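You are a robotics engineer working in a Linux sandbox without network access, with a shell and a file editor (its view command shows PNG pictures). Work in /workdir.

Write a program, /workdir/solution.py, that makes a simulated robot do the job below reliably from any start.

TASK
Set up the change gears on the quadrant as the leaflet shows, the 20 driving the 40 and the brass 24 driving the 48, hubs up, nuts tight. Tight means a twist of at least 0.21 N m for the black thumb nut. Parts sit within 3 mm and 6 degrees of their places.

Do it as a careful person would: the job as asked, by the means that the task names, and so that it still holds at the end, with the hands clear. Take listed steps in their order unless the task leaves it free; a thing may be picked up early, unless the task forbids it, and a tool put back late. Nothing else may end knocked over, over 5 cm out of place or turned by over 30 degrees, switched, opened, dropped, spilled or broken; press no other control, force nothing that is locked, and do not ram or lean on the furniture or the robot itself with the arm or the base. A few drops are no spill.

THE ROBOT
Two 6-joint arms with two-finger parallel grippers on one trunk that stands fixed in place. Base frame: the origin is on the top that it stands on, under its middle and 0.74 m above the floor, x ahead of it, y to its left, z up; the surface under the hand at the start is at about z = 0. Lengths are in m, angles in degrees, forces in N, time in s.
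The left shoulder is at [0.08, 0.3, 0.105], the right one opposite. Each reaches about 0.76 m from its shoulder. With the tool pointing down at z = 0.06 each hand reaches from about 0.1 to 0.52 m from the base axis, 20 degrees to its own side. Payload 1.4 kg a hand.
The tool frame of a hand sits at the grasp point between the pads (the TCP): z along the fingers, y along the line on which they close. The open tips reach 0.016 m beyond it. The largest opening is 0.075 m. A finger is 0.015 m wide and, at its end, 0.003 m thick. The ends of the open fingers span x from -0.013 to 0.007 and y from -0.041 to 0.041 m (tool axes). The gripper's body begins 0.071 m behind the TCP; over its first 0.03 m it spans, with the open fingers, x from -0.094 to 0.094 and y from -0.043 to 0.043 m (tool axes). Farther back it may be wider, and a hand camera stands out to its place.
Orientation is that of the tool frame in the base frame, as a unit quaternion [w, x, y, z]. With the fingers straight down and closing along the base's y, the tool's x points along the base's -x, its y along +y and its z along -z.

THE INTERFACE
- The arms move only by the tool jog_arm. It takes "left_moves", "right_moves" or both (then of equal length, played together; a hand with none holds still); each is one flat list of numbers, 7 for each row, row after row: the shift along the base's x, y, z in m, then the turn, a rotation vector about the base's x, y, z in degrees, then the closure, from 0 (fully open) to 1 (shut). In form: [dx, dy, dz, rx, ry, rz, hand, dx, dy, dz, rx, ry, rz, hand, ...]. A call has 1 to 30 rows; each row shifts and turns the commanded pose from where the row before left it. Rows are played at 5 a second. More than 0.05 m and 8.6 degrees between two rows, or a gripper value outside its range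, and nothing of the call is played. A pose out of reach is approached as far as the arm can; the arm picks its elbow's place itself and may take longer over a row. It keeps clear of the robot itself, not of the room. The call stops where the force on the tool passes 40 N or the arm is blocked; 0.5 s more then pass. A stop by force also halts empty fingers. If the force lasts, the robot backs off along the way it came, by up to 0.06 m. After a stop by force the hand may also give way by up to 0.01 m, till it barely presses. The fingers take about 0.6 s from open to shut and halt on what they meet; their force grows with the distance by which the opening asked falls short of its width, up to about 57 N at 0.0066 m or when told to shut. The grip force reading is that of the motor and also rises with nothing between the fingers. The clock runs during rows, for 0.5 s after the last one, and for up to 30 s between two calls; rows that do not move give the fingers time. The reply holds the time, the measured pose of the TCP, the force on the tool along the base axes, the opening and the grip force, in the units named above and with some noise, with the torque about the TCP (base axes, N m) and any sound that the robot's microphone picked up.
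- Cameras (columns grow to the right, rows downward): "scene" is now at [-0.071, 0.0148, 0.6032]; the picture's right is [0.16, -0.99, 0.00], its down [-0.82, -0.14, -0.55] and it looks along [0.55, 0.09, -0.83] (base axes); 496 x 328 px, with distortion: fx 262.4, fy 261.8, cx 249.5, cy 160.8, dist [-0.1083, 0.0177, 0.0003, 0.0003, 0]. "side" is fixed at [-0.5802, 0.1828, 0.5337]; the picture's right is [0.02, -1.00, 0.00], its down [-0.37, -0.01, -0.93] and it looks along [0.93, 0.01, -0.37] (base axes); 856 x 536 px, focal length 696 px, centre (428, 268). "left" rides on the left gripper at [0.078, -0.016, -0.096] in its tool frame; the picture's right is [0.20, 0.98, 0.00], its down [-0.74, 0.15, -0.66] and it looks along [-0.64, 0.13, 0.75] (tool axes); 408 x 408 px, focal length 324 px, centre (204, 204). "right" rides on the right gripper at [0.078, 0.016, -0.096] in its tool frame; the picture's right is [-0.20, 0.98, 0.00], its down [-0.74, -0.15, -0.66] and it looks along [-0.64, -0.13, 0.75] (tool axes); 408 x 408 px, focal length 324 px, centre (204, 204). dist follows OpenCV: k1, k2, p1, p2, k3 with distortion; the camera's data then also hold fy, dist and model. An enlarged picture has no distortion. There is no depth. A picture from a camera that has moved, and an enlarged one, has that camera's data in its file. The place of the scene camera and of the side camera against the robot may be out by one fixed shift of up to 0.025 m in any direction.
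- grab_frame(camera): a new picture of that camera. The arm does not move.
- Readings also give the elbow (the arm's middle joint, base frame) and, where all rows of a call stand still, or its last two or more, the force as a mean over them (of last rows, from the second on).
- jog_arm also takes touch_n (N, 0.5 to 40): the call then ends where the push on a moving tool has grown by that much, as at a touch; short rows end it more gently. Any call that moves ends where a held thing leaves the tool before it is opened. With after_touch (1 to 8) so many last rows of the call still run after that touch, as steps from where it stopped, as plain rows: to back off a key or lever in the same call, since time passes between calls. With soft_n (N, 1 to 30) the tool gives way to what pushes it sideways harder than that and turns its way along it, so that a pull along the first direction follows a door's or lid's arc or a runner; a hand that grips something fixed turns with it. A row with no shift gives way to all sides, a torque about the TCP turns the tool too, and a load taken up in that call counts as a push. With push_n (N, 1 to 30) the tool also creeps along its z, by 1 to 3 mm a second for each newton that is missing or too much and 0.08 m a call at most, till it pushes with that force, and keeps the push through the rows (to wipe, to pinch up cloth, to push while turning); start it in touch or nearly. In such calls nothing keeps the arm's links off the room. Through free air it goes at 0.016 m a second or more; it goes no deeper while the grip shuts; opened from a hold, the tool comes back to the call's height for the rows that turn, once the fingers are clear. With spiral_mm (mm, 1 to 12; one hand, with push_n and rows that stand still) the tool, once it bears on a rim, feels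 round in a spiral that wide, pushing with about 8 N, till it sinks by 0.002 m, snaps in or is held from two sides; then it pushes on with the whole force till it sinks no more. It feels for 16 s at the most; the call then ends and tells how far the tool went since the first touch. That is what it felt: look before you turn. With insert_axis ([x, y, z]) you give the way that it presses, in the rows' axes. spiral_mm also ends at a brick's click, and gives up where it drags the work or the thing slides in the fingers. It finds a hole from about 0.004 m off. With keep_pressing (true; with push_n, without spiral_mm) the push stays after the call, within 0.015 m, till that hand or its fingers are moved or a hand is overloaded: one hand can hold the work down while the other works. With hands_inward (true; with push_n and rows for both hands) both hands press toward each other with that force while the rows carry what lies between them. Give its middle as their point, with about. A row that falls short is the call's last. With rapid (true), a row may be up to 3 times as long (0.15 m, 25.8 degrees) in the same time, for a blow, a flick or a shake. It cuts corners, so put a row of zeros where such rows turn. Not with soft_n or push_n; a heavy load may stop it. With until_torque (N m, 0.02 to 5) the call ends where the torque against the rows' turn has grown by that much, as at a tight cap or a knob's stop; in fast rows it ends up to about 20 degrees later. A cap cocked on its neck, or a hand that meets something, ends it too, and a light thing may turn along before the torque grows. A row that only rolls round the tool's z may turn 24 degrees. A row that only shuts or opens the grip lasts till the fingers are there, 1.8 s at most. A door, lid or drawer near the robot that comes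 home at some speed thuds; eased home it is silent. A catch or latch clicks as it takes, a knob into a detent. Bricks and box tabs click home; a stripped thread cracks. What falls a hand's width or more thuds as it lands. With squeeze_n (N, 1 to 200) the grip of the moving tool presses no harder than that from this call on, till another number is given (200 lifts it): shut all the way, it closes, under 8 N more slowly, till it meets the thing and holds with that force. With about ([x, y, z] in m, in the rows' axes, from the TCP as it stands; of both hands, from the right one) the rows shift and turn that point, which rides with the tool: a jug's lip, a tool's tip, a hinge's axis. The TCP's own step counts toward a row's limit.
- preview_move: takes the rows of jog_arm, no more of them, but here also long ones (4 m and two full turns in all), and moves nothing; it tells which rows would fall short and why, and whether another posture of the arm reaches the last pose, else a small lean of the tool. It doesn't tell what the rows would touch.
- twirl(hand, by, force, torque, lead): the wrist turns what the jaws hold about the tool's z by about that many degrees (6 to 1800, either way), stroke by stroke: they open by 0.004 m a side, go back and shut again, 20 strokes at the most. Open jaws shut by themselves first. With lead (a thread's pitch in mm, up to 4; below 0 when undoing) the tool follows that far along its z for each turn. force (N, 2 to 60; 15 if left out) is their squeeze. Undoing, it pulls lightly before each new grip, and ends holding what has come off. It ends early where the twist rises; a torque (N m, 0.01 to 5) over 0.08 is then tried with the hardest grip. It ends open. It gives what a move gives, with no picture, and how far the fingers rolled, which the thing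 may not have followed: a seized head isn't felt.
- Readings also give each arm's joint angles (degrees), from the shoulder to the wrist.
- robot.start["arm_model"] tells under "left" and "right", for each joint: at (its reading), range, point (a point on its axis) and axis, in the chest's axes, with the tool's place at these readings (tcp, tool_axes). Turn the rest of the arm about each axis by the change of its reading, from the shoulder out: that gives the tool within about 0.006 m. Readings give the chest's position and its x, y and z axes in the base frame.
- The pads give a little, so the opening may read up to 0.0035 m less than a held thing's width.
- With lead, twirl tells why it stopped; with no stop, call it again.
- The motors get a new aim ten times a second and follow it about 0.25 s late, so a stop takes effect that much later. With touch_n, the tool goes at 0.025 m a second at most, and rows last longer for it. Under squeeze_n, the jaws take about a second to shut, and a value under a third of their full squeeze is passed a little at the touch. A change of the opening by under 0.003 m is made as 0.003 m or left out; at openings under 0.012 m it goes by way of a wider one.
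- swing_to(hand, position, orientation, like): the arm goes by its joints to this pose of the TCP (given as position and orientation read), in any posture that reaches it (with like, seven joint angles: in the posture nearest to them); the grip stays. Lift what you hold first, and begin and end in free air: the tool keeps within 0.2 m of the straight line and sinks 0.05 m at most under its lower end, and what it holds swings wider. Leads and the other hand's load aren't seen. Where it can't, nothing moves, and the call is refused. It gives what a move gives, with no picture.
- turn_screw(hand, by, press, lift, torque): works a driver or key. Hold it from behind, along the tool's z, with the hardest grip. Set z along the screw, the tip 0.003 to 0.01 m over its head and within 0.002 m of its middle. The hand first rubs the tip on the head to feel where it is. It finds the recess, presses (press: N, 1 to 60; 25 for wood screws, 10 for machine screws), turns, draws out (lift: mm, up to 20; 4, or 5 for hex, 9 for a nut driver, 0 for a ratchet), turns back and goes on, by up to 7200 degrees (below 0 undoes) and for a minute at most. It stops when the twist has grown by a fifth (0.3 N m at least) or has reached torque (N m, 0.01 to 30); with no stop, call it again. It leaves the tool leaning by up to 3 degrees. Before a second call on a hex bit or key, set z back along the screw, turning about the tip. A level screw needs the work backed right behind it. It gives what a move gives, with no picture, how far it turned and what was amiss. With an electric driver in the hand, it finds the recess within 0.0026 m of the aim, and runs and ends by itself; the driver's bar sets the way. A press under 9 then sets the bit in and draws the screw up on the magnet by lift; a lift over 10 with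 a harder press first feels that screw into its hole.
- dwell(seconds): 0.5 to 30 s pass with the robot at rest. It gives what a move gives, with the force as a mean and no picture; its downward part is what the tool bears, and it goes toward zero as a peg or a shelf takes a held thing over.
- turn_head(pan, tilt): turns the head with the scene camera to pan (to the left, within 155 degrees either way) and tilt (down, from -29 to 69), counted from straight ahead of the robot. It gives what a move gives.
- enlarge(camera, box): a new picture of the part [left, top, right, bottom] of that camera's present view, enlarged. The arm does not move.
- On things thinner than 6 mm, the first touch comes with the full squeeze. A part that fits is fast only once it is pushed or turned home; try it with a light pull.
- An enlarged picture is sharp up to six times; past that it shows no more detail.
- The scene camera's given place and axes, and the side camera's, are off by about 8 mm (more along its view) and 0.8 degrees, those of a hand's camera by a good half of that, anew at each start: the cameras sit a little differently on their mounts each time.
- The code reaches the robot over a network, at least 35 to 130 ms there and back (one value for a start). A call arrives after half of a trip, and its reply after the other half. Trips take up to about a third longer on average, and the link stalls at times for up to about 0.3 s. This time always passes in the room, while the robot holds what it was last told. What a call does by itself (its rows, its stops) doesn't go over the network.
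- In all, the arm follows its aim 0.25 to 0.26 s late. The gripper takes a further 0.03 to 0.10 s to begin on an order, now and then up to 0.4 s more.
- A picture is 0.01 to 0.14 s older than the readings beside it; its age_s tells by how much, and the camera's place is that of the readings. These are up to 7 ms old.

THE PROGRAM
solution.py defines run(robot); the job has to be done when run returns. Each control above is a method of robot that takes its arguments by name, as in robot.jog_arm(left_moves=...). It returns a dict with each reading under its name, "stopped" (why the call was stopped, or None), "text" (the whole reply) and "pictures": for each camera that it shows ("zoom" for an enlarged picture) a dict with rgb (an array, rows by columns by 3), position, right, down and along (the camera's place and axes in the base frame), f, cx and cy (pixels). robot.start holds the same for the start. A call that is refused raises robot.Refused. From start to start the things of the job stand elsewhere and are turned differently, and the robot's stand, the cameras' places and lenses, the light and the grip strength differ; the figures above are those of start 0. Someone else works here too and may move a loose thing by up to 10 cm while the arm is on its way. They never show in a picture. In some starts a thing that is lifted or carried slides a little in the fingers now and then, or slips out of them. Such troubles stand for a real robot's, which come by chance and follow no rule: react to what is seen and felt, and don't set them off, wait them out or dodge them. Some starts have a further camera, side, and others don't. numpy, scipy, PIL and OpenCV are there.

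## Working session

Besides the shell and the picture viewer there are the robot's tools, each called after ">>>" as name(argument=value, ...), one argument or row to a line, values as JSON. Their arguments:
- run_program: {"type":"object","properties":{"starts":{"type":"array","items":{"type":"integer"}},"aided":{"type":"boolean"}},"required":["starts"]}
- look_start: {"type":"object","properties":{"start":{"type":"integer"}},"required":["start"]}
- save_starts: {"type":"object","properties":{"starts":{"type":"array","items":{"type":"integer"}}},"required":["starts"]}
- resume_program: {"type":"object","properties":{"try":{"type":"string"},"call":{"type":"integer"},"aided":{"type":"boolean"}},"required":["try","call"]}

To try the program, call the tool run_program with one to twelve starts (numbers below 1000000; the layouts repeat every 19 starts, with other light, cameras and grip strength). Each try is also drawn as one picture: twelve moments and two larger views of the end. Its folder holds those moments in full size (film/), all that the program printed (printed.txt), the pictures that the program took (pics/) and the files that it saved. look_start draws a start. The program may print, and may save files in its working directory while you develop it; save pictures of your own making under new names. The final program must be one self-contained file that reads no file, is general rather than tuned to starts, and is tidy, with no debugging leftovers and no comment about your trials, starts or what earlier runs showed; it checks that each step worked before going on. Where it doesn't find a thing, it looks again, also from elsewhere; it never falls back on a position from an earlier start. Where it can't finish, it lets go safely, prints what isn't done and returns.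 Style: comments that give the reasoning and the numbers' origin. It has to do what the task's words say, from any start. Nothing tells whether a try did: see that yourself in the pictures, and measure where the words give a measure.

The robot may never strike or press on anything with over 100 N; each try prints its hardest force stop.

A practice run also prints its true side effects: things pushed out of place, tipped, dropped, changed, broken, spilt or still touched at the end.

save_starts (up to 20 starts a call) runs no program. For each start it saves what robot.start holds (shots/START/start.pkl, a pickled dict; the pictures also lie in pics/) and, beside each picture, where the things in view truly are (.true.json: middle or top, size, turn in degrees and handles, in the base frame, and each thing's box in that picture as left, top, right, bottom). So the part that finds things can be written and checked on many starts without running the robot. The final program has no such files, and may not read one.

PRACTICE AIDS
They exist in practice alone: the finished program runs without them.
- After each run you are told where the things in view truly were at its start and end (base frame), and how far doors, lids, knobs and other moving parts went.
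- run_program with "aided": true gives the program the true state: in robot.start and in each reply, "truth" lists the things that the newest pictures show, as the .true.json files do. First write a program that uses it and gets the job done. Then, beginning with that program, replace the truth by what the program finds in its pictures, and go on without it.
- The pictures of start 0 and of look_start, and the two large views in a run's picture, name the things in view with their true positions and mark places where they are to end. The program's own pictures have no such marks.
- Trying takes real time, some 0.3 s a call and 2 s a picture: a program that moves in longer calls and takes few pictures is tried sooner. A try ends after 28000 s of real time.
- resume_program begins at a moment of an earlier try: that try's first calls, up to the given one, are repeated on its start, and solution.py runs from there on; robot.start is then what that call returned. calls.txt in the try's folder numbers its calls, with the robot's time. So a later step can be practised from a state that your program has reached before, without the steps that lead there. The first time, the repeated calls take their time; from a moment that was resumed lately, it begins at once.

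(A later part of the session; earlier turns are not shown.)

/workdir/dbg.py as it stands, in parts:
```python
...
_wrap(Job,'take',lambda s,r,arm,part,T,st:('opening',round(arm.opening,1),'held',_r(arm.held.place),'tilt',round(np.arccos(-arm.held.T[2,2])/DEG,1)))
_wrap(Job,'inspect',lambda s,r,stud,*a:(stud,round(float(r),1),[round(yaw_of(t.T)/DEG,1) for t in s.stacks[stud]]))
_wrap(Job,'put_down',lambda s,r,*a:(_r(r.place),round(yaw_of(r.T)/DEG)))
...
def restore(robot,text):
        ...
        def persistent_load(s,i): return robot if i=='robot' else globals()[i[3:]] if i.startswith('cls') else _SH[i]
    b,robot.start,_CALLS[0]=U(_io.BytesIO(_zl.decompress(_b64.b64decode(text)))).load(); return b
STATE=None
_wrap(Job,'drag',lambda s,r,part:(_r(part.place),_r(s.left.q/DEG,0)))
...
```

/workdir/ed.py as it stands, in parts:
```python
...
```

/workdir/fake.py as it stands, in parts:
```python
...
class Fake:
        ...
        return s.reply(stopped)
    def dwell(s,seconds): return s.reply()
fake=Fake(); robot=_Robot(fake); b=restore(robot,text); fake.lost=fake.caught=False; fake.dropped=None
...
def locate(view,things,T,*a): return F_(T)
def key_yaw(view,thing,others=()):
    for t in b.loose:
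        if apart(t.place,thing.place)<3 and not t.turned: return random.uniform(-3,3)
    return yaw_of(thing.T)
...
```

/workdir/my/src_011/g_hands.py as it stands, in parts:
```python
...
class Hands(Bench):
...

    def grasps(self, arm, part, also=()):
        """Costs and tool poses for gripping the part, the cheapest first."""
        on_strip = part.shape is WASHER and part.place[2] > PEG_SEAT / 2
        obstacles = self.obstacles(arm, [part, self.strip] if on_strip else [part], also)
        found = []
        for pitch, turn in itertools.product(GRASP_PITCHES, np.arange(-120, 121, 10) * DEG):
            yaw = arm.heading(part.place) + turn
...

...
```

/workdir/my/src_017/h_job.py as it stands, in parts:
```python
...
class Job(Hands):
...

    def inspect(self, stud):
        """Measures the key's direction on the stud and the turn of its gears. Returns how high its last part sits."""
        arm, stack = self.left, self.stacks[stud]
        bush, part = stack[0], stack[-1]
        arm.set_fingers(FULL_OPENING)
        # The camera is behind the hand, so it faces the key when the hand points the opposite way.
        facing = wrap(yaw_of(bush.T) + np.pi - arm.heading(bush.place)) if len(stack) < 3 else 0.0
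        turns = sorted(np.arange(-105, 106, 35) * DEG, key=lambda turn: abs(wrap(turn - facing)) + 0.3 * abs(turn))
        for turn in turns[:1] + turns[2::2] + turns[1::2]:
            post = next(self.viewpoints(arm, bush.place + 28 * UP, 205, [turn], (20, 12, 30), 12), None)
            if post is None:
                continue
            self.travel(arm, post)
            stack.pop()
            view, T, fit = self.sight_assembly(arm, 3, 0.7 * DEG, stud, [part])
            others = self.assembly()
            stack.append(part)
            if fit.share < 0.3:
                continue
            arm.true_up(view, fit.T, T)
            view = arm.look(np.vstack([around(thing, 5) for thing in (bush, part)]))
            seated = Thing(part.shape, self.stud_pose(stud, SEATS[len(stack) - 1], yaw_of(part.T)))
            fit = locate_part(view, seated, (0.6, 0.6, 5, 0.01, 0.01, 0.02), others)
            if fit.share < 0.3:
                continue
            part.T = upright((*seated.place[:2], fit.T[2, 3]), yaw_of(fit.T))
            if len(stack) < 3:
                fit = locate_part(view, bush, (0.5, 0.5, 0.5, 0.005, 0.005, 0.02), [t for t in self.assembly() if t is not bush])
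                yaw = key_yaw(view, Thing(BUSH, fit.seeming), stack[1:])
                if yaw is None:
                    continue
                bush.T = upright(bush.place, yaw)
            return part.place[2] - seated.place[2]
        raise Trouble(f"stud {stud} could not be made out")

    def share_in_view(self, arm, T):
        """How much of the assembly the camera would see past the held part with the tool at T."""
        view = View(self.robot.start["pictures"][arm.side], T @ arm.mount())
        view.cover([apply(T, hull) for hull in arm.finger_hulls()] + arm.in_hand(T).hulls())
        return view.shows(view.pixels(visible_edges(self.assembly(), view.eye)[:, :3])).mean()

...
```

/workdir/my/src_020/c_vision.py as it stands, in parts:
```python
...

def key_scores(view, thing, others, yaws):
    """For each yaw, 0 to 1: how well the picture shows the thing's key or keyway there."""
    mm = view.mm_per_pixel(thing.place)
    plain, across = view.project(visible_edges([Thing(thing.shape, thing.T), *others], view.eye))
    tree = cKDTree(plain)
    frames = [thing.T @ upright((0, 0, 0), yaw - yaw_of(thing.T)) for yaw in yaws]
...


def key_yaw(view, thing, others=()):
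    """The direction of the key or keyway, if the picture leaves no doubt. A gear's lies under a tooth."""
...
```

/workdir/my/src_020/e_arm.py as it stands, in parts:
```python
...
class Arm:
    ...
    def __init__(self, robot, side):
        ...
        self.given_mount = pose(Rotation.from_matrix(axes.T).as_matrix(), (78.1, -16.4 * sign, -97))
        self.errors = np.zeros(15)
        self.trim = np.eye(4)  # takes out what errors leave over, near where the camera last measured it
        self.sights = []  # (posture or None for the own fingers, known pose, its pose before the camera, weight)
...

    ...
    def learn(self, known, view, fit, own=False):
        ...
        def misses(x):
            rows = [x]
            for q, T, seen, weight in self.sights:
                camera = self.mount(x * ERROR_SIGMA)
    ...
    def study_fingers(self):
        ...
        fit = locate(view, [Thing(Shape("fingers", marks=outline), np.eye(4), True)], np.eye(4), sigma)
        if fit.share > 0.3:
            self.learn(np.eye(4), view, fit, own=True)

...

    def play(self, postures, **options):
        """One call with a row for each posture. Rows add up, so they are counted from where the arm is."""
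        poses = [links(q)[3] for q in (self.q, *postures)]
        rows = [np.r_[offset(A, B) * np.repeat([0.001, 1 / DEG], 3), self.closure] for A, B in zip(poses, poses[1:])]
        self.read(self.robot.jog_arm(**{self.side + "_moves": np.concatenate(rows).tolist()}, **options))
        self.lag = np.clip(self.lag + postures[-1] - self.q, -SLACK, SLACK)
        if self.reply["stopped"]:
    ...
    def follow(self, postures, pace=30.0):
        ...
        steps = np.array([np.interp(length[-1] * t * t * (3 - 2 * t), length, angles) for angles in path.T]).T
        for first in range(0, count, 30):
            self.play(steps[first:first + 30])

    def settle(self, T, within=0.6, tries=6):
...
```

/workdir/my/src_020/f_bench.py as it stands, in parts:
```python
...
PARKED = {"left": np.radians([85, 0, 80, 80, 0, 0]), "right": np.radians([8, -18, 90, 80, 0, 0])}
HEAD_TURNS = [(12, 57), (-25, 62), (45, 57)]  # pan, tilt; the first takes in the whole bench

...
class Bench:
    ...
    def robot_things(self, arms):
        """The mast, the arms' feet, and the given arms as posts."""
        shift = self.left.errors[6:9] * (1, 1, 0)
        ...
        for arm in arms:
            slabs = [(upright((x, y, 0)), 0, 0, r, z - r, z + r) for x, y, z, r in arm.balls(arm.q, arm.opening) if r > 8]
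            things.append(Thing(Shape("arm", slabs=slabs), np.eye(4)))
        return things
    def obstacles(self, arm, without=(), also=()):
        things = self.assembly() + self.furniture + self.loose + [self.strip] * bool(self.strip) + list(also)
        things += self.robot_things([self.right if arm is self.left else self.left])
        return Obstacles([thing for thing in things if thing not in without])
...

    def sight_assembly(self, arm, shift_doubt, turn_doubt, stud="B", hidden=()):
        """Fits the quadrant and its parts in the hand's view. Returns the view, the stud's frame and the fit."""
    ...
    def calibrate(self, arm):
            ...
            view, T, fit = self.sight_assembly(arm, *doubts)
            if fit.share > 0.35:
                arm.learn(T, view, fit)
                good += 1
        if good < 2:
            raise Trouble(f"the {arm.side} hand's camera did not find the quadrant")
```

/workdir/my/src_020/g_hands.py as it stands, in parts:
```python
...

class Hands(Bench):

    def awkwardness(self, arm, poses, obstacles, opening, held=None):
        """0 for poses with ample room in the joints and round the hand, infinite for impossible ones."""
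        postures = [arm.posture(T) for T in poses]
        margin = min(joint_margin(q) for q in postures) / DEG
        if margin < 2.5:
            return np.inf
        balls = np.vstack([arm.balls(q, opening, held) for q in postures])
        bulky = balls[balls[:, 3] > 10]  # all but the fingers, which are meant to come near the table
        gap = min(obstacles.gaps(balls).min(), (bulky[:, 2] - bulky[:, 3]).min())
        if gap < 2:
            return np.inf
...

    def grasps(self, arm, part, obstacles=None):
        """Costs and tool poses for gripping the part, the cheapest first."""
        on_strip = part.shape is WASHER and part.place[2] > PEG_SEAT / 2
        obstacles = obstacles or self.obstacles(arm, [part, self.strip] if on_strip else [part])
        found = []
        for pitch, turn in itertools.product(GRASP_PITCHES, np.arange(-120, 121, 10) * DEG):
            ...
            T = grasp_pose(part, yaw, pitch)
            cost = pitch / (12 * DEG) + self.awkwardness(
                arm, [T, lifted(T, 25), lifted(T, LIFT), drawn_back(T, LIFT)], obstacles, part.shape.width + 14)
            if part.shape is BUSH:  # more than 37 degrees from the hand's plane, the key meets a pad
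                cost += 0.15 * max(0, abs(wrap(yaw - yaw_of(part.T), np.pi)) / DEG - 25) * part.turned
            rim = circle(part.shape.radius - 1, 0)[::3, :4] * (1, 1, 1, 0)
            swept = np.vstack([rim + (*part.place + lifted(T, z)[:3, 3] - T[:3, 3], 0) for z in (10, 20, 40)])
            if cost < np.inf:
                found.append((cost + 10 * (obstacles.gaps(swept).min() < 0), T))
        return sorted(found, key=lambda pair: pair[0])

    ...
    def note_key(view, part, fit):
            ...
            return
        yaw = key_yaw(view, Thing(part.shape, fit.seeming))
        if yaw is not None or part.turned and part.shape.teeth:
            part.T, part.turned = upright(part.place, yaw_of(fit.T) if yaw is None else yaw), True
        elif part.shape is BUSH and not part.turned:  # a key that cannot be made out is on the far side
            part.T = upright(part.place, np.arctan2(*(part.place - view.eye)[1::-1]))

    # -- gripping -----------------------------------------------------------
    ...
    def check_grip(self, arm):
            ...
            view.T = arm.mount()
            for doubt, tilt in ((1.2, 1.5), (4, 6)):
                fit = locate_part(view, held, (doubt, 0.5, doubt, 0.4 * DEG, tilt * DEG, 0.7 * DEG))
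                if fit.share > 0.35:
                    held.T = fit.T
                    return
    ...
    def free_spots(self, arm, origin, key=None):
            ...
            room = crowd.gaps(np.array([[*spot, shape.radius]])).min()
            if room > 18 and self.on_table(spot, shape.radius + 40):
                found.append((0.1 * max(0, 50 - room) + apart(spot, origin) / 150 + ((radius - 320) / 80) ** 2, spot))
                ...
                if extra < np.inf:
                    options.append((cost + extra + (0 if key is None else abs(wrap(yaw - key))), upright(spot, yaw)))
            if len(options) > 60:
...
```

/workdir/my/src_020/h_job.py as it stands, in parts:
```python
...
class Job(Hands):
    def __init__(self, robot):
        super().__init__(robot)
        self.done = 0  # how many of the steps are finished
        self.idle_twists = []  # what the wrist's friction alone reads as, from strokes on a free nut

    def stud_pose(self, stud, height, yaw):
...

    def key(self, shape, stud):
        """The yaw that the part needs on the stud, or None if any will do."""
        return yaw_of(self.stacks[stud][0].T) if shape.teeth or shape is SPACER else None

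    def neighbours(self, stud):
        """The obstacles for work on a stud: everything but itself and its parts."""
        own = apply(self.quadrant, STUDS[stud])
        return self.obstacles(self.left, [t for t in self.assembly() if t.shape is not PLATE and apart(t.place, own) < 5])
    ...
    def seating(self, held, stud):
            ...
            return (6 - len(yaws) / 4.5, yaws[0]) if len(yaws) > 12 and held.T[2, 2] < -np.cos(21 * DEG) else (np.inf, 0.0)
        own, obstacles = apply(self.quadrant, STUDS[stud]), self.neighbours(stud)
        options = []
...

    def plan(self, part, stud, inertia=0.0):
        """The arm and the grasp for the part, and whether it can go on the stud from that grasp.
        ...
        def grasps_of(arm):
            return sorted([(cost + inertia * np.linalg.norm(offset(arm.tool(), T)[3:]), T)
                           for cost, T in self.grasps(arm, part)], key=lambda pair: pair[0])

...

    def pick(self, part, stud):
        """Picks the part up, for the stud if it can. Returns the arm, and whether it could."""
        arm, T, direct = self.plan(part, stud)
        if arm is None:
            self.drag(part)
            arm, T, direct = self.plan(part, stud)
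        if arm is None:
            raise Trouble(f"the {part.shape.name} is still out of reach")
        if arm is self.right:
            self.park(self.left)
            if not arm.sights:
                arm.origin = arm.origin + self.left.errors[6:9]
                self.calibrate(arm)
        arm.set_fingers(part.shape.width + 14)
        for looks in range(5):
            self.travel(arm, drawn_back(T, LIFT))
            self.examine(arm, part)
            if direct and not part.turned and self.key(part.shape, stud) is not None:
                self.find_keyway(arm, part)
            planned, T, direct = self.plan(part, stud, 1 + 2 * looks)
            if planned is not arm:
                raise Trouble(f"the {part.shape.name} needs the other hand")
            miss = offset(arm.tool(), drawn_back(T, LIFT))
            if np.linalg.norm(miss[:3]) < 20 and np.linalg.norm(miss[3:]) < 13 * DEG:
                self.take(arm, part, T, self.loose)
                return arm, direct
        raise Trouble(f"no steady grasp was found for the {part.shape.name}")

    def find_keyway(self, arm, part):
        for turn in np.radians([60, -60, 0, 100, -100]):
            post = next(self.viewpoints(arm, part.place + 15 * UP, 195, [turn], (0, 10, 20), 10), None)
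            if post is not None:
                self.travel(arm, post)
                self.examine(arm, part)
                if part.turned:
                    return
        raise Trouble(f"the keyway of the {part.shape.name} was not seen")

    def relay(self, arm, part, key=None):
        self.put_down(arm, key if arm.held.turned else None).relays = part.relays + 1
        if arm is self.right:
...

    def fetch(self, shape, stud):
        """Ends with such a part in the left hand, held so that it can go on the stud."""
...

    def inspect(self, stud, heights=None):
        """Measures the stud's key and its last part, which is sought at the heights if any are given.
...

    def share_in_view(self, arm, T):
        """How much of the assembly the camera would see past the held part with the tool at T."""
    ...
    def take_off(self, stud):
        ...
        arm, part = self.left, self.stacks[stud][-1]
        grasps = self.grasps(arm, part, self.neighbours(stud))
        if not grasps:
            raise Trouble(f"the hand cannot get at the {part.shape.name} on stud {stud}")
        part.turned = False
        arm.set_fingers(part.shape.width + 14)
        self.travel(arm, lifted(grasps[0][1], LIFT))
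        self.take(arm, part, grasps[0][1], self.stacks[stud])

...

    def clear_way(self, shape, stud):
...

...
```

View /workdir/my/m1.png

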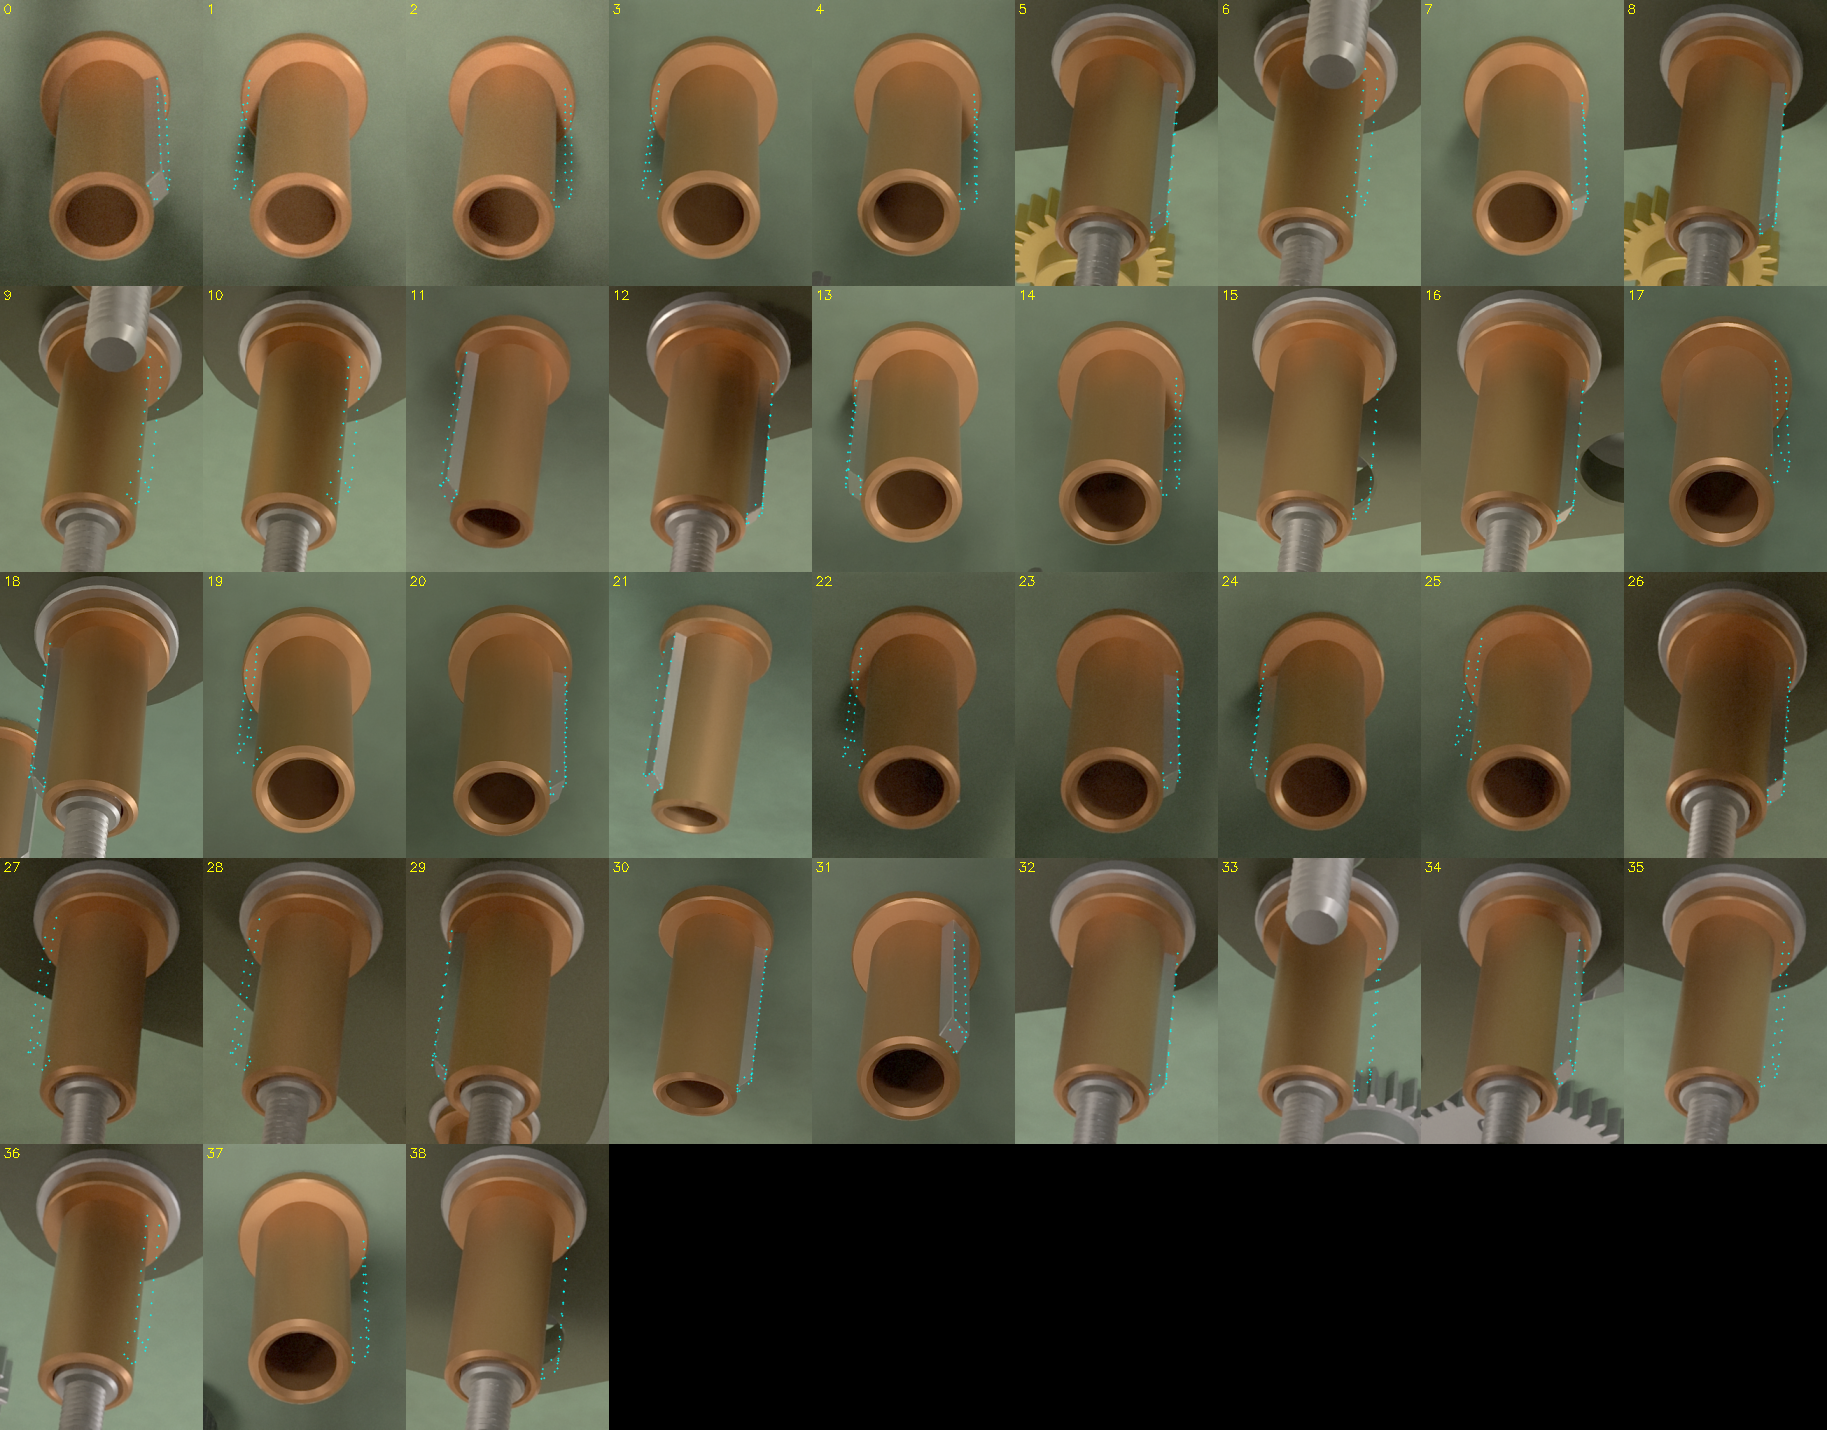

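```bash
cd /workdir; cat > /tmp/e1.py <<'E'
import sys; sys.path.insert(0,'/workdir')
from ed import *
between('src/c_vision.py','def key_yaw(',None,'''def key_yaw(view, thing, others=(), roughly=False):
    """The direction of the key or keyway, if the picture leaves no doubt. A gear's lies under a tooth."""
    yaws = yaw_of(thing.T) + np.linspace(0, 2 * np.pi, thing.shape.teeth or 240, endpoint=False)
    scores = key_scores(view, thing, others, yaws)
    best = yaws[scores.argmax()]
    rival = scores[np.abs(wrap(yaws - best)) > 25 * DEG].max()
    if thing.shape is BUSH:
        # A bare wall scores up to 0.34. From the side, a key's direction only shows to about 20 degrees.
        aside = abs(wrap(best - np.arctan2(*(view.eye - thing.place)[1::-1])))
        if roughly and aside < 95 * DEG and scores.max() > 0.41:
            return best
        if aside > 75 * DEG or scores.max() < 0.35:
            return None
    return best if scores.max() > max(0.15, 1.35 * rival) else None
''')
sub('src/c_vision.py',('''np.nan)



def key_scores''','''np.nan)


def key_scores'''))
sub('src/e_arm.py',
('''        self.errors = np.zeros(15)
''','''        self.errors = self.expected_errors = np.zeros(15)
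        self.calibrated = False
'''),
('''            rows = [x]
''','''            rows = [x - self.expected_errors / ERROR_SIGMA]
'''),
('''    def play(self, postures, **options):
        """One call with a row for each posture. Rows add up, so they are counted from where the arm is."""
        poses = [links(q)[3] for q in (self.q, *postures)]
        rows = [np.r_[offset(A, B) * np.repeat([0.001, 1 / DEG], 3), self.closure] for A, B in zip(poses, poses[1:])]
        self.read(self.robot.jog_arm(**{self.side + "_moves": np.concatenate(rows).tolist()}, **options))
''','''    def moves(self, postures):
        """A row for each posture. Rows add up, so they are counted from where the arm is."""
        poses = [links(q)[3] for q in (self.q, *postures)]
        rows = [np.r_[offset(A, B) * np.repeat([0.001, 1 / DEG], 3), self.closure] for A, B in zip(poses, poses[1:])]
        return {self.side + "_moves": np.concatenate(rows).tolist()}

    def guarded(self, over, T):
        """Whether the robot's guard against meeting itself would stop the tool on its way down from over to T."""
        postures = [*np.linspace(self.q, self.posture(over), 5)[1:], self.posture(T)]
        return "would meet" in self.robot.preview_move(**self.moves(postures))["text"]

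    def play(self, postures, **options):
        self.read(self.robot.jog_arm(**self.moves(postures), **options))
'''),
('''        for first in range(0, count, 30):
            self.play(steps[first:first + 30])
''','''        # A call takes 30 rows. The next begins with the last posture again, so that the lag gets a row of its own.
        for first in range(0, max(count - 1, 1), 29):
            self.play(steps[first:first + 30])
'''))
sub('src/f_bench.py',
('''        """The mast, the arms' feet, and the given arms as posts."""''','''        """The mast, the arms' feet, and the given arms as posts. The left arm only counts when it is parked."""'''),
('''            slabs = [(upright((x, y, 0)), 0, 0, r, z - r, z + r) for x, y, z, r in arm.balls(arm.q, arm.opening) if r > 8]
''','''            balls = arm.balls(PARKED["left"] if arm is self.left else arm.q, arm.opening)
            slabs = [(upright((x, y, 0)), 0, 0, r, z - r, z + r) for x, y, z, r in balls if r > 8]
'''),
('''            if fit.share > 0.35:
                arm.learn(T, view, fit)''','''            if fit.share > ASSEMBLY_SHARE:
                arm.learn(T, view, fit)'''),
('''did not find the quadrant")
''','''did not find the quadrant")
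        arm.calibrated = True
        if arm is self.left:  # both arms stand on the same base, so they share the error in its place
            self.right.errors = self.right.expected_errors = np.r_[np.zeros(6), arm.errors[6:9], np.zeros(6)]
'''),
('''HEAD_TURNS =''','''# The share of the assembly's edges that a true fit bears out: 0.7 when bare, down to 0.3 with all gears on.
ASSEMBLY_SHARE = 0.27
HEAD_TURNS ='''))
sub('src/g_hands.py',
('''class Hands(Bench):

''','''class Hands(Bench):

    def __init__(self, robot):
        super().__init__(robot)
        self.bad_grasps = []  # (arm, tool pose, cost) for grasps that did not work

    def reluctance(self, arm, T):
        """The cost of a grasp for being like those that did not work."""
        misses = [(offset(T, bad), cost) for other, bad, cost in self.bad_grasps if other is arm]
        return sum(cost for miss, cost in misses if np.linalg.norm(miss[:3]) < 25 and np.linalg.norm(miss[3:]) < 18 * DEG)

'''),
('''            cost = pitch / (12 * DEG) + self.awkwardness(
                arm, [T, lifted(T, 25), lifted(T, LIFT), drawn_back(T, LIFT)], obstacles, part.shape.width + 14)
            if part.shape is BUSH:''','''            cost = pitch / (12 * DEG) + self.reluctance(arm, T) + self.awkwardness(
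                arm, [T, lifted(T, 25), lifted(T, LIFT), drawn_back(T, LIFT)], obstacles, part.shape.width + 14)
            if cost == np.inf:
                continue
            if part.shape is BUSH:'''),
('''            rim = circle(part.shape.radius - 1, 0)[::3, :4] * (1, 1, 1, 0)
            swept = np.vstack([rim + (*part.place + lifted(T, z)[:3, 3] - T[:3, 3], 0) for z in (10, 20, 40)])
            if cost < np.inf:
                found.append((cost + 10 * (obstacles.gaps(swept).min() < 0), T))
''','''            # The part must not scrape along anything as it rises, nor be hidden from the camera beforehand.
            rim = circle(part.shape.radius - 1, 0)[::3, :4] * (1, 1, 1, 0)
            swept = np.vstack([rim + (*part.place + lifted(T, z)[:3, 3] - T[:3, 3], 0) for z in (10, 20, 40)])
            sight = np.linspace((*part.place + UP * part.shape.height, 5), (*(drawn_back(T, LIFT) @ arm.mount())[:3, 3], 0), 15)
            found.append((cost + 10 * (obstacles.gaps(swept).min() < 0) + 7 * (obstacles.gaps(sight).min() < 0), T))
'''),
('''        yaw = key_yaw(view, Thing(part.shape, fit.seeming))
''','''        yaw = key_yaw(view, Thing(part.shape, fit.seeming), roughly=True)
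'''),
('''        elif part.shape is BUSH and not part.turned:  # a key that cannot be made out is on the far side
            part.T = upright(part.place, np.arctan2(*(part.place - view.eye)[1::-1]))
''',''),
('''            for doubt, tilt in ((1.2, 1.5), (4, 6)):
                fit = locate_part(view, held, (doubt, 0.5, doubt, 0.4 * DEG, tilt * DEG, 0.7 * DEG))
                if fit.share > 0.35:
''','''            for doubt, tilt, share in ((1.2, 1.5, 0.38), (4, 6, 0.3)):
                fit = locate_part(view, held, (doubt, 0.4 * doubt, doubt, 0.4 * DEG, tilt * DEG, 0.7 * DEG))
                if fit.share > share:
'''),
('''            if room > 18 and self.on_table(spot, shape.radius + 40):''','''            # Nearer to the robot's front than 200 mm, its guard stops some hand poses.
            if room > 18 and spot[0] > 200 and self.on_table(spot, shape.radius + 40):'''),
('''(0 if key is None else abs(wrap(yaw - key)))''','''(0 if key is None else 2 * abs(wrap(yaw - key)))'''))
between('src/h_job.py','    def key(self','    def neighbours(','''    def key(self, shape, stud):
        """The yaw that the part needs on the stud, or None if any will do."""
        if shape is BUSH:  # its key has to face the robot, or the hand's camera could not measure it later
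            return self.left.heading(apply(self.quadrant, STUDS[stud])) + np.pi
        return None if shape in (WASHER, NUT) else yaw_of(self.stacks[stud][0].T)

''')
between('src/h_job.py','        own, obstacles = apply(self.quadrant, STUDS[stud]), self.neighbours(stud)','    def plan(','''        obstacles, options = self.neighbours(stud), []
        leeway = 180 if key is None or not held.turned else 75 if held.shape is BUSH else 0
        for turn in np.arange(-leeway, leeway + 1, 15) * DEG:
            yaw = (key or 0.0) + turn
            poses = [self.stud_pose(stud, z, yaw) @ inv(held.T) for z in (SEATS[len(self.stacks[stud])], HOVER)]
            cost = self.awkwardness(arm, poses, obstacles, held.shape.width + 12)
            options.append((cost + turn ** 2 * held.turned, yaw))
        return min(options)

''')
between('src/h_job.py','    def pick(self','    def fetch(','''    def pick(self, part, stud):
        """Picks the part up, for the stud if it can. Returns the arm, and whether it could."""
        arm, T, direct = self.plan(part, stud)
        if arm is None:
            self.drag(part)
            arm, T, direct = self.plan(part, stud)
        if arm is None:
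            raise Trouble(f"the {part.shape.name} is still out of reach")
        if arm is self.right:
            self.park(self.left)
            if not arm.calibrated:
                self.calibrate(arm)
        arm.set_fingers(part.shape.width + 14)
        keyed = stud and self.key(part.shape, stud) is not None
        try:
            for looks in range(5):
                self.travel(arm, drawn_back(T, LIFT))
                self.examine(arm, part)
                if keyed and looks == 0 and (direct or part.shape is BUSH):
                    self.find_key(arm, part)
                    stud = stud if part.turned else None
                T, direct = self.vetted_plan(arm, part, stud, 1 + 2 * looks)
                miss = offset(arm.tool(), drawn_back(T, LIFT))
                if np.linalg.norm(miss[:3]) < 20 and np.linalg.norm(miss[3:]) < 13 * DEG:
                    self.take(arm, part, T, self.loose)
                    return arm, direct and (part.turned or not keyed)
            raise Trouble(f"no steady grasp was found for the {part.shape.name}")
        except Trouble:
            self.bad_grasps.append((arm, T, 2.0))
            raise

    def vetted_plan(self, arm, part, stud, inertia):
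        """The plan for an arm that is over the part, among the grasps that the robot's guard allows."""
        while True:
            planned, T, direct = self.plan(part, stud, inertia)
            if planned is not arm:
                raise Trouble(f"the {part.shape.name} needs the other hand")
            if not arm.guarded(drawn_back(T, LIFT), T):
                return T, direct
            self.bad_grasps.append((arm, T, np.inf))

    def find_key(self, arm, part):
        """Looks from other sides until the key or keyway is known."""
        for turn in np.radians([105, -105, 60, -60, 0] if part.shape is BUSH else [60, -60, 0, 105, -105]):
            post = next(self.viewpoints(arm, part.place + 15 * UP, 195, [turn], (0, 10, 20), 10), None)
            if post is not None and not part.turned:
                self.travel(arm, post)
                self.examine(arm, part)

    def relay(self, arm, part, key=None):
        """Stands the held part nearer and turned towards key; or turned round, if its own key was not seen."""
        if key is not None and not part.turned:
            key = yaw_of(part.T) + np.pi
        self.put_down(arm, key).relays = part.relays + 1
        if arm is self.right:
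            self.park(arm)

''')
between('src/h_job.py','    def inspect(self','    def share_in_view(','''    def inspect(self, stud):
        """Measures the stud's key and its last part. A part that is not on the stud is struck off.

        Returns by how much that part is above its seat.
        """
        arm, stack = self.left, self.stacks[stud]
        bush, part, seat = stack[0], stack[-1], SEATS[len(stack) - 1]
        arm.set_fingers(FULL_OPENING)
        # The camera is behind the hand, so it faces the key when the hand points the opposite way.
        facing = wrap(yaw_of(bush.T) + np.pi - arm.heading(bush.place)) if len(stack) < 3 else 0.0
        turns = sorted(np.arange(-105, 106, 35) * DEG, key=lambda turn: abs(wrap(turn - facing)) + 0.3 * abs(turn))
        excess, clear_views = None, 0
        for heights in ([part.place[2] - COLLAR_Z], np.arange(seat, STUD_TOP, 10)):
            guesses = [Thing(part.shape, self.stud_pose(stud, height, yaw_of(part.T))) for height in heights]
            for turn in turns[:1] + turns[2::2] + turns[1::2]:
                view = self.close_up(stud, turn, guesses)
                if view is None:
                    continue
                clear_views += 1
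                others = [thing for thing in self.assembly() if thing is not part]
                fit = max([locate_part(view, guess, (0.6, 0.6, 5, 0.01, 0.01, 0.02), others) for guess in guesses],
                          key=lambda fit: fit.share)
                if fit.share > 0.3:
                    excess = fit.T[2, 3] - COLLAR_Z - seat
                    yaw = yaw_of((fit if part.shape.teeth else part).T)
                    part.T = self.stud_pose(stud, seat + excess * (excess > SEATED), yaw)
                    part.turned = bool(part.shape.teeth)
                    if len(stack) > 2 or self.measure_key(view, stud):
                        return excess
            if excess is not None:  # the key was not seen, so it is taken to be where it last was
                return excess
        if clear_views > 4:
            stack.pop()
        raise Trouble(f"the {part.shape.name} was not seen on stud {stud}")

    def close_up(self, stud, turn, guesses):
        """An enlarged view of the stud and the guesses for its last part, trued up on the rest of the assembly."""
        arm, stack = self.left, self.stacks[stud]
        post = next(self.viewpoints(arm, stack[0].place + 28 * UP, 205, [turn], (20, 12, 30), 12), None)
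        if post is None:
            return None
        self.travel(arm, post)
        view, T, fit = self.sight_assembly(arm, 3, 0.7 * DEG, stud, guesses, without=stack[-1])
        if fit.share < ASSEMBLY_SHARE:
            return None
        arm.true_up(view, fit.T, T)
        return arm.look(np.vstack([around(thing, 5) for thing in (stack[0], *guesses)]))

    def measure_key(self, view, stud):
        """Returns whether the view shows the key of the stud's bush."""
        bush, *rest = self.stacks[stud]
        others = [thing for thing in self.assembly() if thing is not bush]
        fit = locate_part(view, bush, (0.5, 0.5, 0.5, 0.005, 0.005, 0.02), others)
        yaw = key_yaw(view, Thing(BUSH, fit.seeming), rest)
        if yaw is not None:
            bush.T = upright(bush.place, yaw)
            self.keys_seen.add(stud)
        return yaw is not None

''')
sub('src/f_bench.py',
('''stud="B", hidden=()):''','''stud="B", hidden=(), without=None):'''),
('''        things = self.assembly()
        view = arm.look''','''        things = [thing for thing in self.assembly() if thing is not without]
        view = arm.look'''))
sub('src/h_job.py',
('''        self.done = 0  # how many of the steps are finished
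''','''        self.done = 0  # how many of the steps are finished
        self.keys_seen = set()  # the studs on which the bush's key has been measured
'''),
('''            if fit.share > 0.3:
                arm.true_up(view, fit.T, frame)''','''            if fit.share > ASSEMBLY_SHARE:
                arm.true_up(view, fit.T, frame)'''),
('''        part.turned = False
        arm.set_fingers(part.shape.width + 14)
''','''        part.turned = False
        if part.shape is BUSH:
            self.keys_seen.discard(stud)
        arm.set_fingers(part.shape.width + 14)
'''))
between('src/h_job.py','    def clear_way(','    def insist(','''    def clear_way(self, shape):
        """Moves parts away that the hand could not get at once the large gears are on."""
        for part in list(self.loose):
            if part.shape in STOCK and part.shape not in (shape, GEAR_32) and apart(part.place, self.quadrant[:3, 3]) < 200:
                now, later = ([cost for cost, _ in self.grasps(self.left, part, also)] for also in ([], self.finished()))
                if now and min(later, default=np.inf) > max(6, now[0] + 2):
                    self.relay(self.pick(part, None)[0], part)

    def step(self, shape, stud, level):
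        """Puts one part on. It takes up from wherever an earlier attempt has ended."""
        if len(self.stacks[stud]) == level:
            if shape in DRIVERS:
                self.clear_way(shape)
            if level in (1, 2):  # a bush spins freely, so it may have been turned since
                self.inspect(stud)
            self.fetch(shape, stud)
            (self.start_nut if shape is NUT else self.mount)(stud)
        excess = self.inspect(stud)
        if shape is NUT:
            self.screw_down(stud)
            excess = self.inspect(stud)
        if excess > SEATED or stud not in self.keys_seen:
            if shape is not NUT:
                self.take_off(stud)
            raise Trouble(f"the {shape.name} did not sit right on stud {stud}")

    def free_hand(self, arm):
        """Gets a hand up and empty, whatever it was doing. Returns the part that it has lost, if any."""
        lost = None
        if arm.held:
            arm.set_fingers(0)
            if not arm.grips(arm.held.shape):
                lost, arm.held = arm.in_hand(), None
        if not arm.held:
            arm.set_fingers(min(FULL_OPENING, max(arm.opening, lost.shape.width if lost else 0) + 14))
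        T = arm.tool()
        rise = (COLLAR_Z + HOVER + 20 if self.stud_under(T[:3, 3]) else LIFT + 10) - T[2, 3]
        if rise > 0:
            arm.line_to(lifted(T, rise), pace=6)
        if arm.held:
            self.put_down(arm)
        return lost

    def stud_under(self, place):
        return next((stud for stud in STUDS if apart(place, apply(self.quadrant, STUDS[stud])) < 20), None)

    def recover(self):
        """Frees the hands, and finds every part again."""
        shape, stud = STEPS[self.done]
        lost = self.free_hand(self.left)
        if self.right.sights:
            self.free_hand(self.right)
            self.park(self.right)
        if not self.left.calibrated:
            return
        self.search_bench()
        # A part that fell while it was over its stud may have stayed on it. The step then checks that.
        if lost and lost.shape is shape and shape in self.missing() and self.stud_under(lost.place) == stud:
            self.stacks[stud].append(Thing(shape, self.stud_pose(stud, SEATS[len(self.stacks[stud])], yaw_of(lost.T))))

''')
between('src/h_job.py','                if attempt:\n','                return action','''                if attempt:
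                    self.recover()
''')
sub('src/g_hands.py',
('''    def grasps(self, arm, part, obstacles=None):
        """Costs and tool poses for gripping the part, the cheapest first."""
        on_strip = part.shape is WASHER and part.place[2] > PEG_SEAT / 2
        obstacles = obstacles or self.obstacles(arm, [part, self.strip] if on_strip else [part])
''','''    def grasps(self, arm, part, also=()):
        """Costs and tool poses for gripping the part, the cheapest first. also are further things in the way."""
        under = [thing for thing in (self.strip, *self.assembly())
                 if thing and part.place[2] > 10 and apart(thing.place, part.place) < (70 if thing is self.strip else 5)]
        obstacles = self.obstacles(arm, [part] + [thing for thing in under if thing.shape is not PLATE], also)
'''))
sub('src/h_job.py',('self.grasps(arm, part, self.neighbours(stud))','self.grasps(arm, part)'))
E
python3 /tmp/e1.py; grep -n "def obstacles" -A5 src/f_bench.py
```

```text
46:    def obstacles(self, arm, without=(), also=()):
47-        things = self.assembly() + self.furniture + self.loose + [self.strip] * bool(self.strip) + list(also)
48-        things += self.robot_things([self.right if arm is self.left else self.left])
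49-        return Obstacles([thing for thing in things if thing not in without])
50-
51-    def on_table(self, place, margin=0.0):
```

```bash
cd /workdir; cat > /tmp/e2.py <<'E'
import sys; sys.path.insert(0,'/workdir')
from ed import *
sub('src/h_job.py',
('''        """Measures the stud's key and its last part. A part that is not on the stud is struck off.

        Returns by how much that part is above its seat.
''','''        """Measures the stud's key and its last part.

        Returns by how much that part is above its seat, or None if it is not on the stud.
'''),
('''        if clear_views > 4:
            stack.pop()
        raise Trouble(f"the {part.shape.name} was not seen on stud {stud}")
''','''        if clear_views < 4:
            raise Trouble(f"stud {stud} could not be made out")
        return None
'''),
('''        if shape is NUT:
            self.screw_down(stud)
            excess = self.inspect(stud)
''','''        if shape is NUT and excess is not None:
            self.screw_down(stud)
            excess = self.inspect(stud)
        if excess is None:
            self.stacks[stud].pop()
            raise Trouble(f"the {shape.name} is not on stud {stud}")
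'''),
('''whatever it was doing. Returns the part that it has lost, if any."""
        lost = None
        if arm.held:
            arm.set_fingers(0)
            if not arm.grips(arm.held.shape):
                lost, arm.held = arm.in_hand(), None
        if not arm.held:
            arm.set_fingers(min(FULL_OPENING, max(arm.opening, lost.shape.width if lost else 0) + 14))
''','''whatever it was doing."""
        if arm.held:
            arm.set_fingers(0)
            if not arm.grips(arm.held.shape):
                self.lost, arm.held = arm.in_hand(), None
        if not arm.held:
            arm.set_fingers(min(FULL_OPENING, max(arm.opening, SPACER.width) + 14))
'''),
('''            self.put_down(arm)
        return lost
''','''            self.put_down(arm)
'''),
('''        lost = self.free_hand(self.left)
''','''        self.free_hand(self.left)
'''),
('''        # A part that fell while''','''        lost, self.lost = self.lost, None
        # A part that fell while'''),
('''        self.idle_twists = []''','''        self.lost = None  # a part that has left the hand, where it last was
        self.idle_twists = []'''))
sub('dbg.py',('def key_yaw(view,thing,others=()):\n    y=_key_yaw(view,thing,others);','def key_yaw(view,thing,others=(),**k):\n    y=_key_yaw(view,thing,others,**k);'),
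("(stud,round(float(r),1),","(stud,r and round(float(r),1),"),
(""".load(); return b
STATE=None""",""".load()
    if not hasattr(b,'lost'):
        b.lost=None; b.bad_grasps=[]; b.keys_seen={s for s in STUDS if b.stacks[s]}
        b.left.calibrated=True; b.right.calibrated=False; b.left.expected_errors=np.zeros(15); b.right.errors=b.right.expected_errors=np.r_[np.zeros(6),b.left.errors[6:9],np.zeros(6)]
    return b
STATE=None
_wrap(Arm,'guarded',lambda s,r,*a:r)
_grips=Arm.grips
def grips(s,shape):
    r=_grips(s,shape)
    if not r: log('NOGRIP',shape.name,s.opening,'at',_r(s.tool()[:3,3]))
    return r
Arm.grips=grips"""))
sub('fake.py',('def key_yaw(view,thing,others=()):','def key_yaw(view,thing,others=(),**k):'),
("    def dwell(","    def preview_move(s,**k): return dict(text='')\n    def dwell("),
("        if apart(t.place,thing.place)<3 and not t.turned: return random.uniform(-3,3)","        if apart(t.place,thing.place)<3 and not t.turned: return random.uniform(-3,3) if random.random()<.7 else None"))
E
python3 /tmp/e2.py; ./mk.sh; for s in 134 136 137 138 139 140 141 142 143 144 145 151; do echo 020_start$s $(ls runs/020_start$s/state_* | head -1 | sed 's/.*_0*//; s/.b64//'); done > my/firsts.txt; time (cat my/firsts.txt | xargs -P2 -L1 python3 fake.py 2>&1 | cut -c1-200)
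```

```text
020_start134 done 15 t 1950 calls 793 relays 3 right 1 drags 0 limits 0
020_start136 done 15 t 2048 calls 808 relays 4 right 2 drags 0 limits 0
020_start137 done 15 t 1922 calls 774 relays 3 right 1 drags 0 limits 0
020_start138 done 15 t 1813 calls 743 relays 2 right 0 drags 0 limits 0
020_start139 done 15 t 1880 calls 768 relays 3 right 0 drags 0 limits 0
020_start140 done 15 t 1931 calls 780 relays 3 right 1 drags 0 limits 0
020_start141 done 15 t 1841 calls 736 relays 2 right 0 drags 0 limits 0
020_start142 done 15 t 1768 calls 715 relays 1 right 0 drags 0 limits 0
020_start143 done 15 t 1942 calls 777 relays 3 right 1 drags 0 limits 0
020_start144 done 15 t 1968 calls 805 relays 4 right 1 drags 0 limits 0
020_start145 done 15 t 1866 calls 759 relays 2 right 0 drags 1 limits 0
020_start151 done 15 t 1925 calls 824 relays 2 right 2 drags 0 limits 0
real	4m14.440s
user	8m5.032s
sys	0m0.848s
```

```bash
cd /workdir; (head -2 my/firsts.txt | sed 's/$/ 0.02 1/' | xargs -P2 -L1 python3 fake.py 2>&1 | cut -c1-200); grep -h PRINT /tmp/fake/*0.02_1/log.txt | cut -c1-100 | sort -k2 | uniq -c -f1
```

```text
Trouble: the left arm the held thing left the tool
Trouble: the left arm the held thing left the tool
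Trouble: the left arm the held thing left the tool
Trouble: the left arm the held thing left the tool
Trouble: the left arm the held thing left the tool
Trouble: the left arm the held thing left the tool
Trouble: the left arm the held thing left the tool
Trouble: the left arm the held thing left the tool
020_start134 done 15 t 2490 calls 946 relays 2 right 1 drags 0 limits 0
Trouble: the left arm the held thing left the tool
Trouble: the left arm the held thing left the tool
Trouble: the left arm the held thing left the tool
Trouble: the left arm the held thing left the tool
Trouble: the right arm the held thing left the tool
Trouble: the left arm the held thing left the tool
Trouble: the left arm the held thing left the tool
Trouble: the left arm the held thing left the tool
020_start136 done 15 t 2496 calls 955 relays 4 right 2 drags 0 limits 0
     15 [193] PRINT Trouble: the left arm the held thing left the tool
      1 [374] PRINT Trouble: the right arm the held thing left the tool
```

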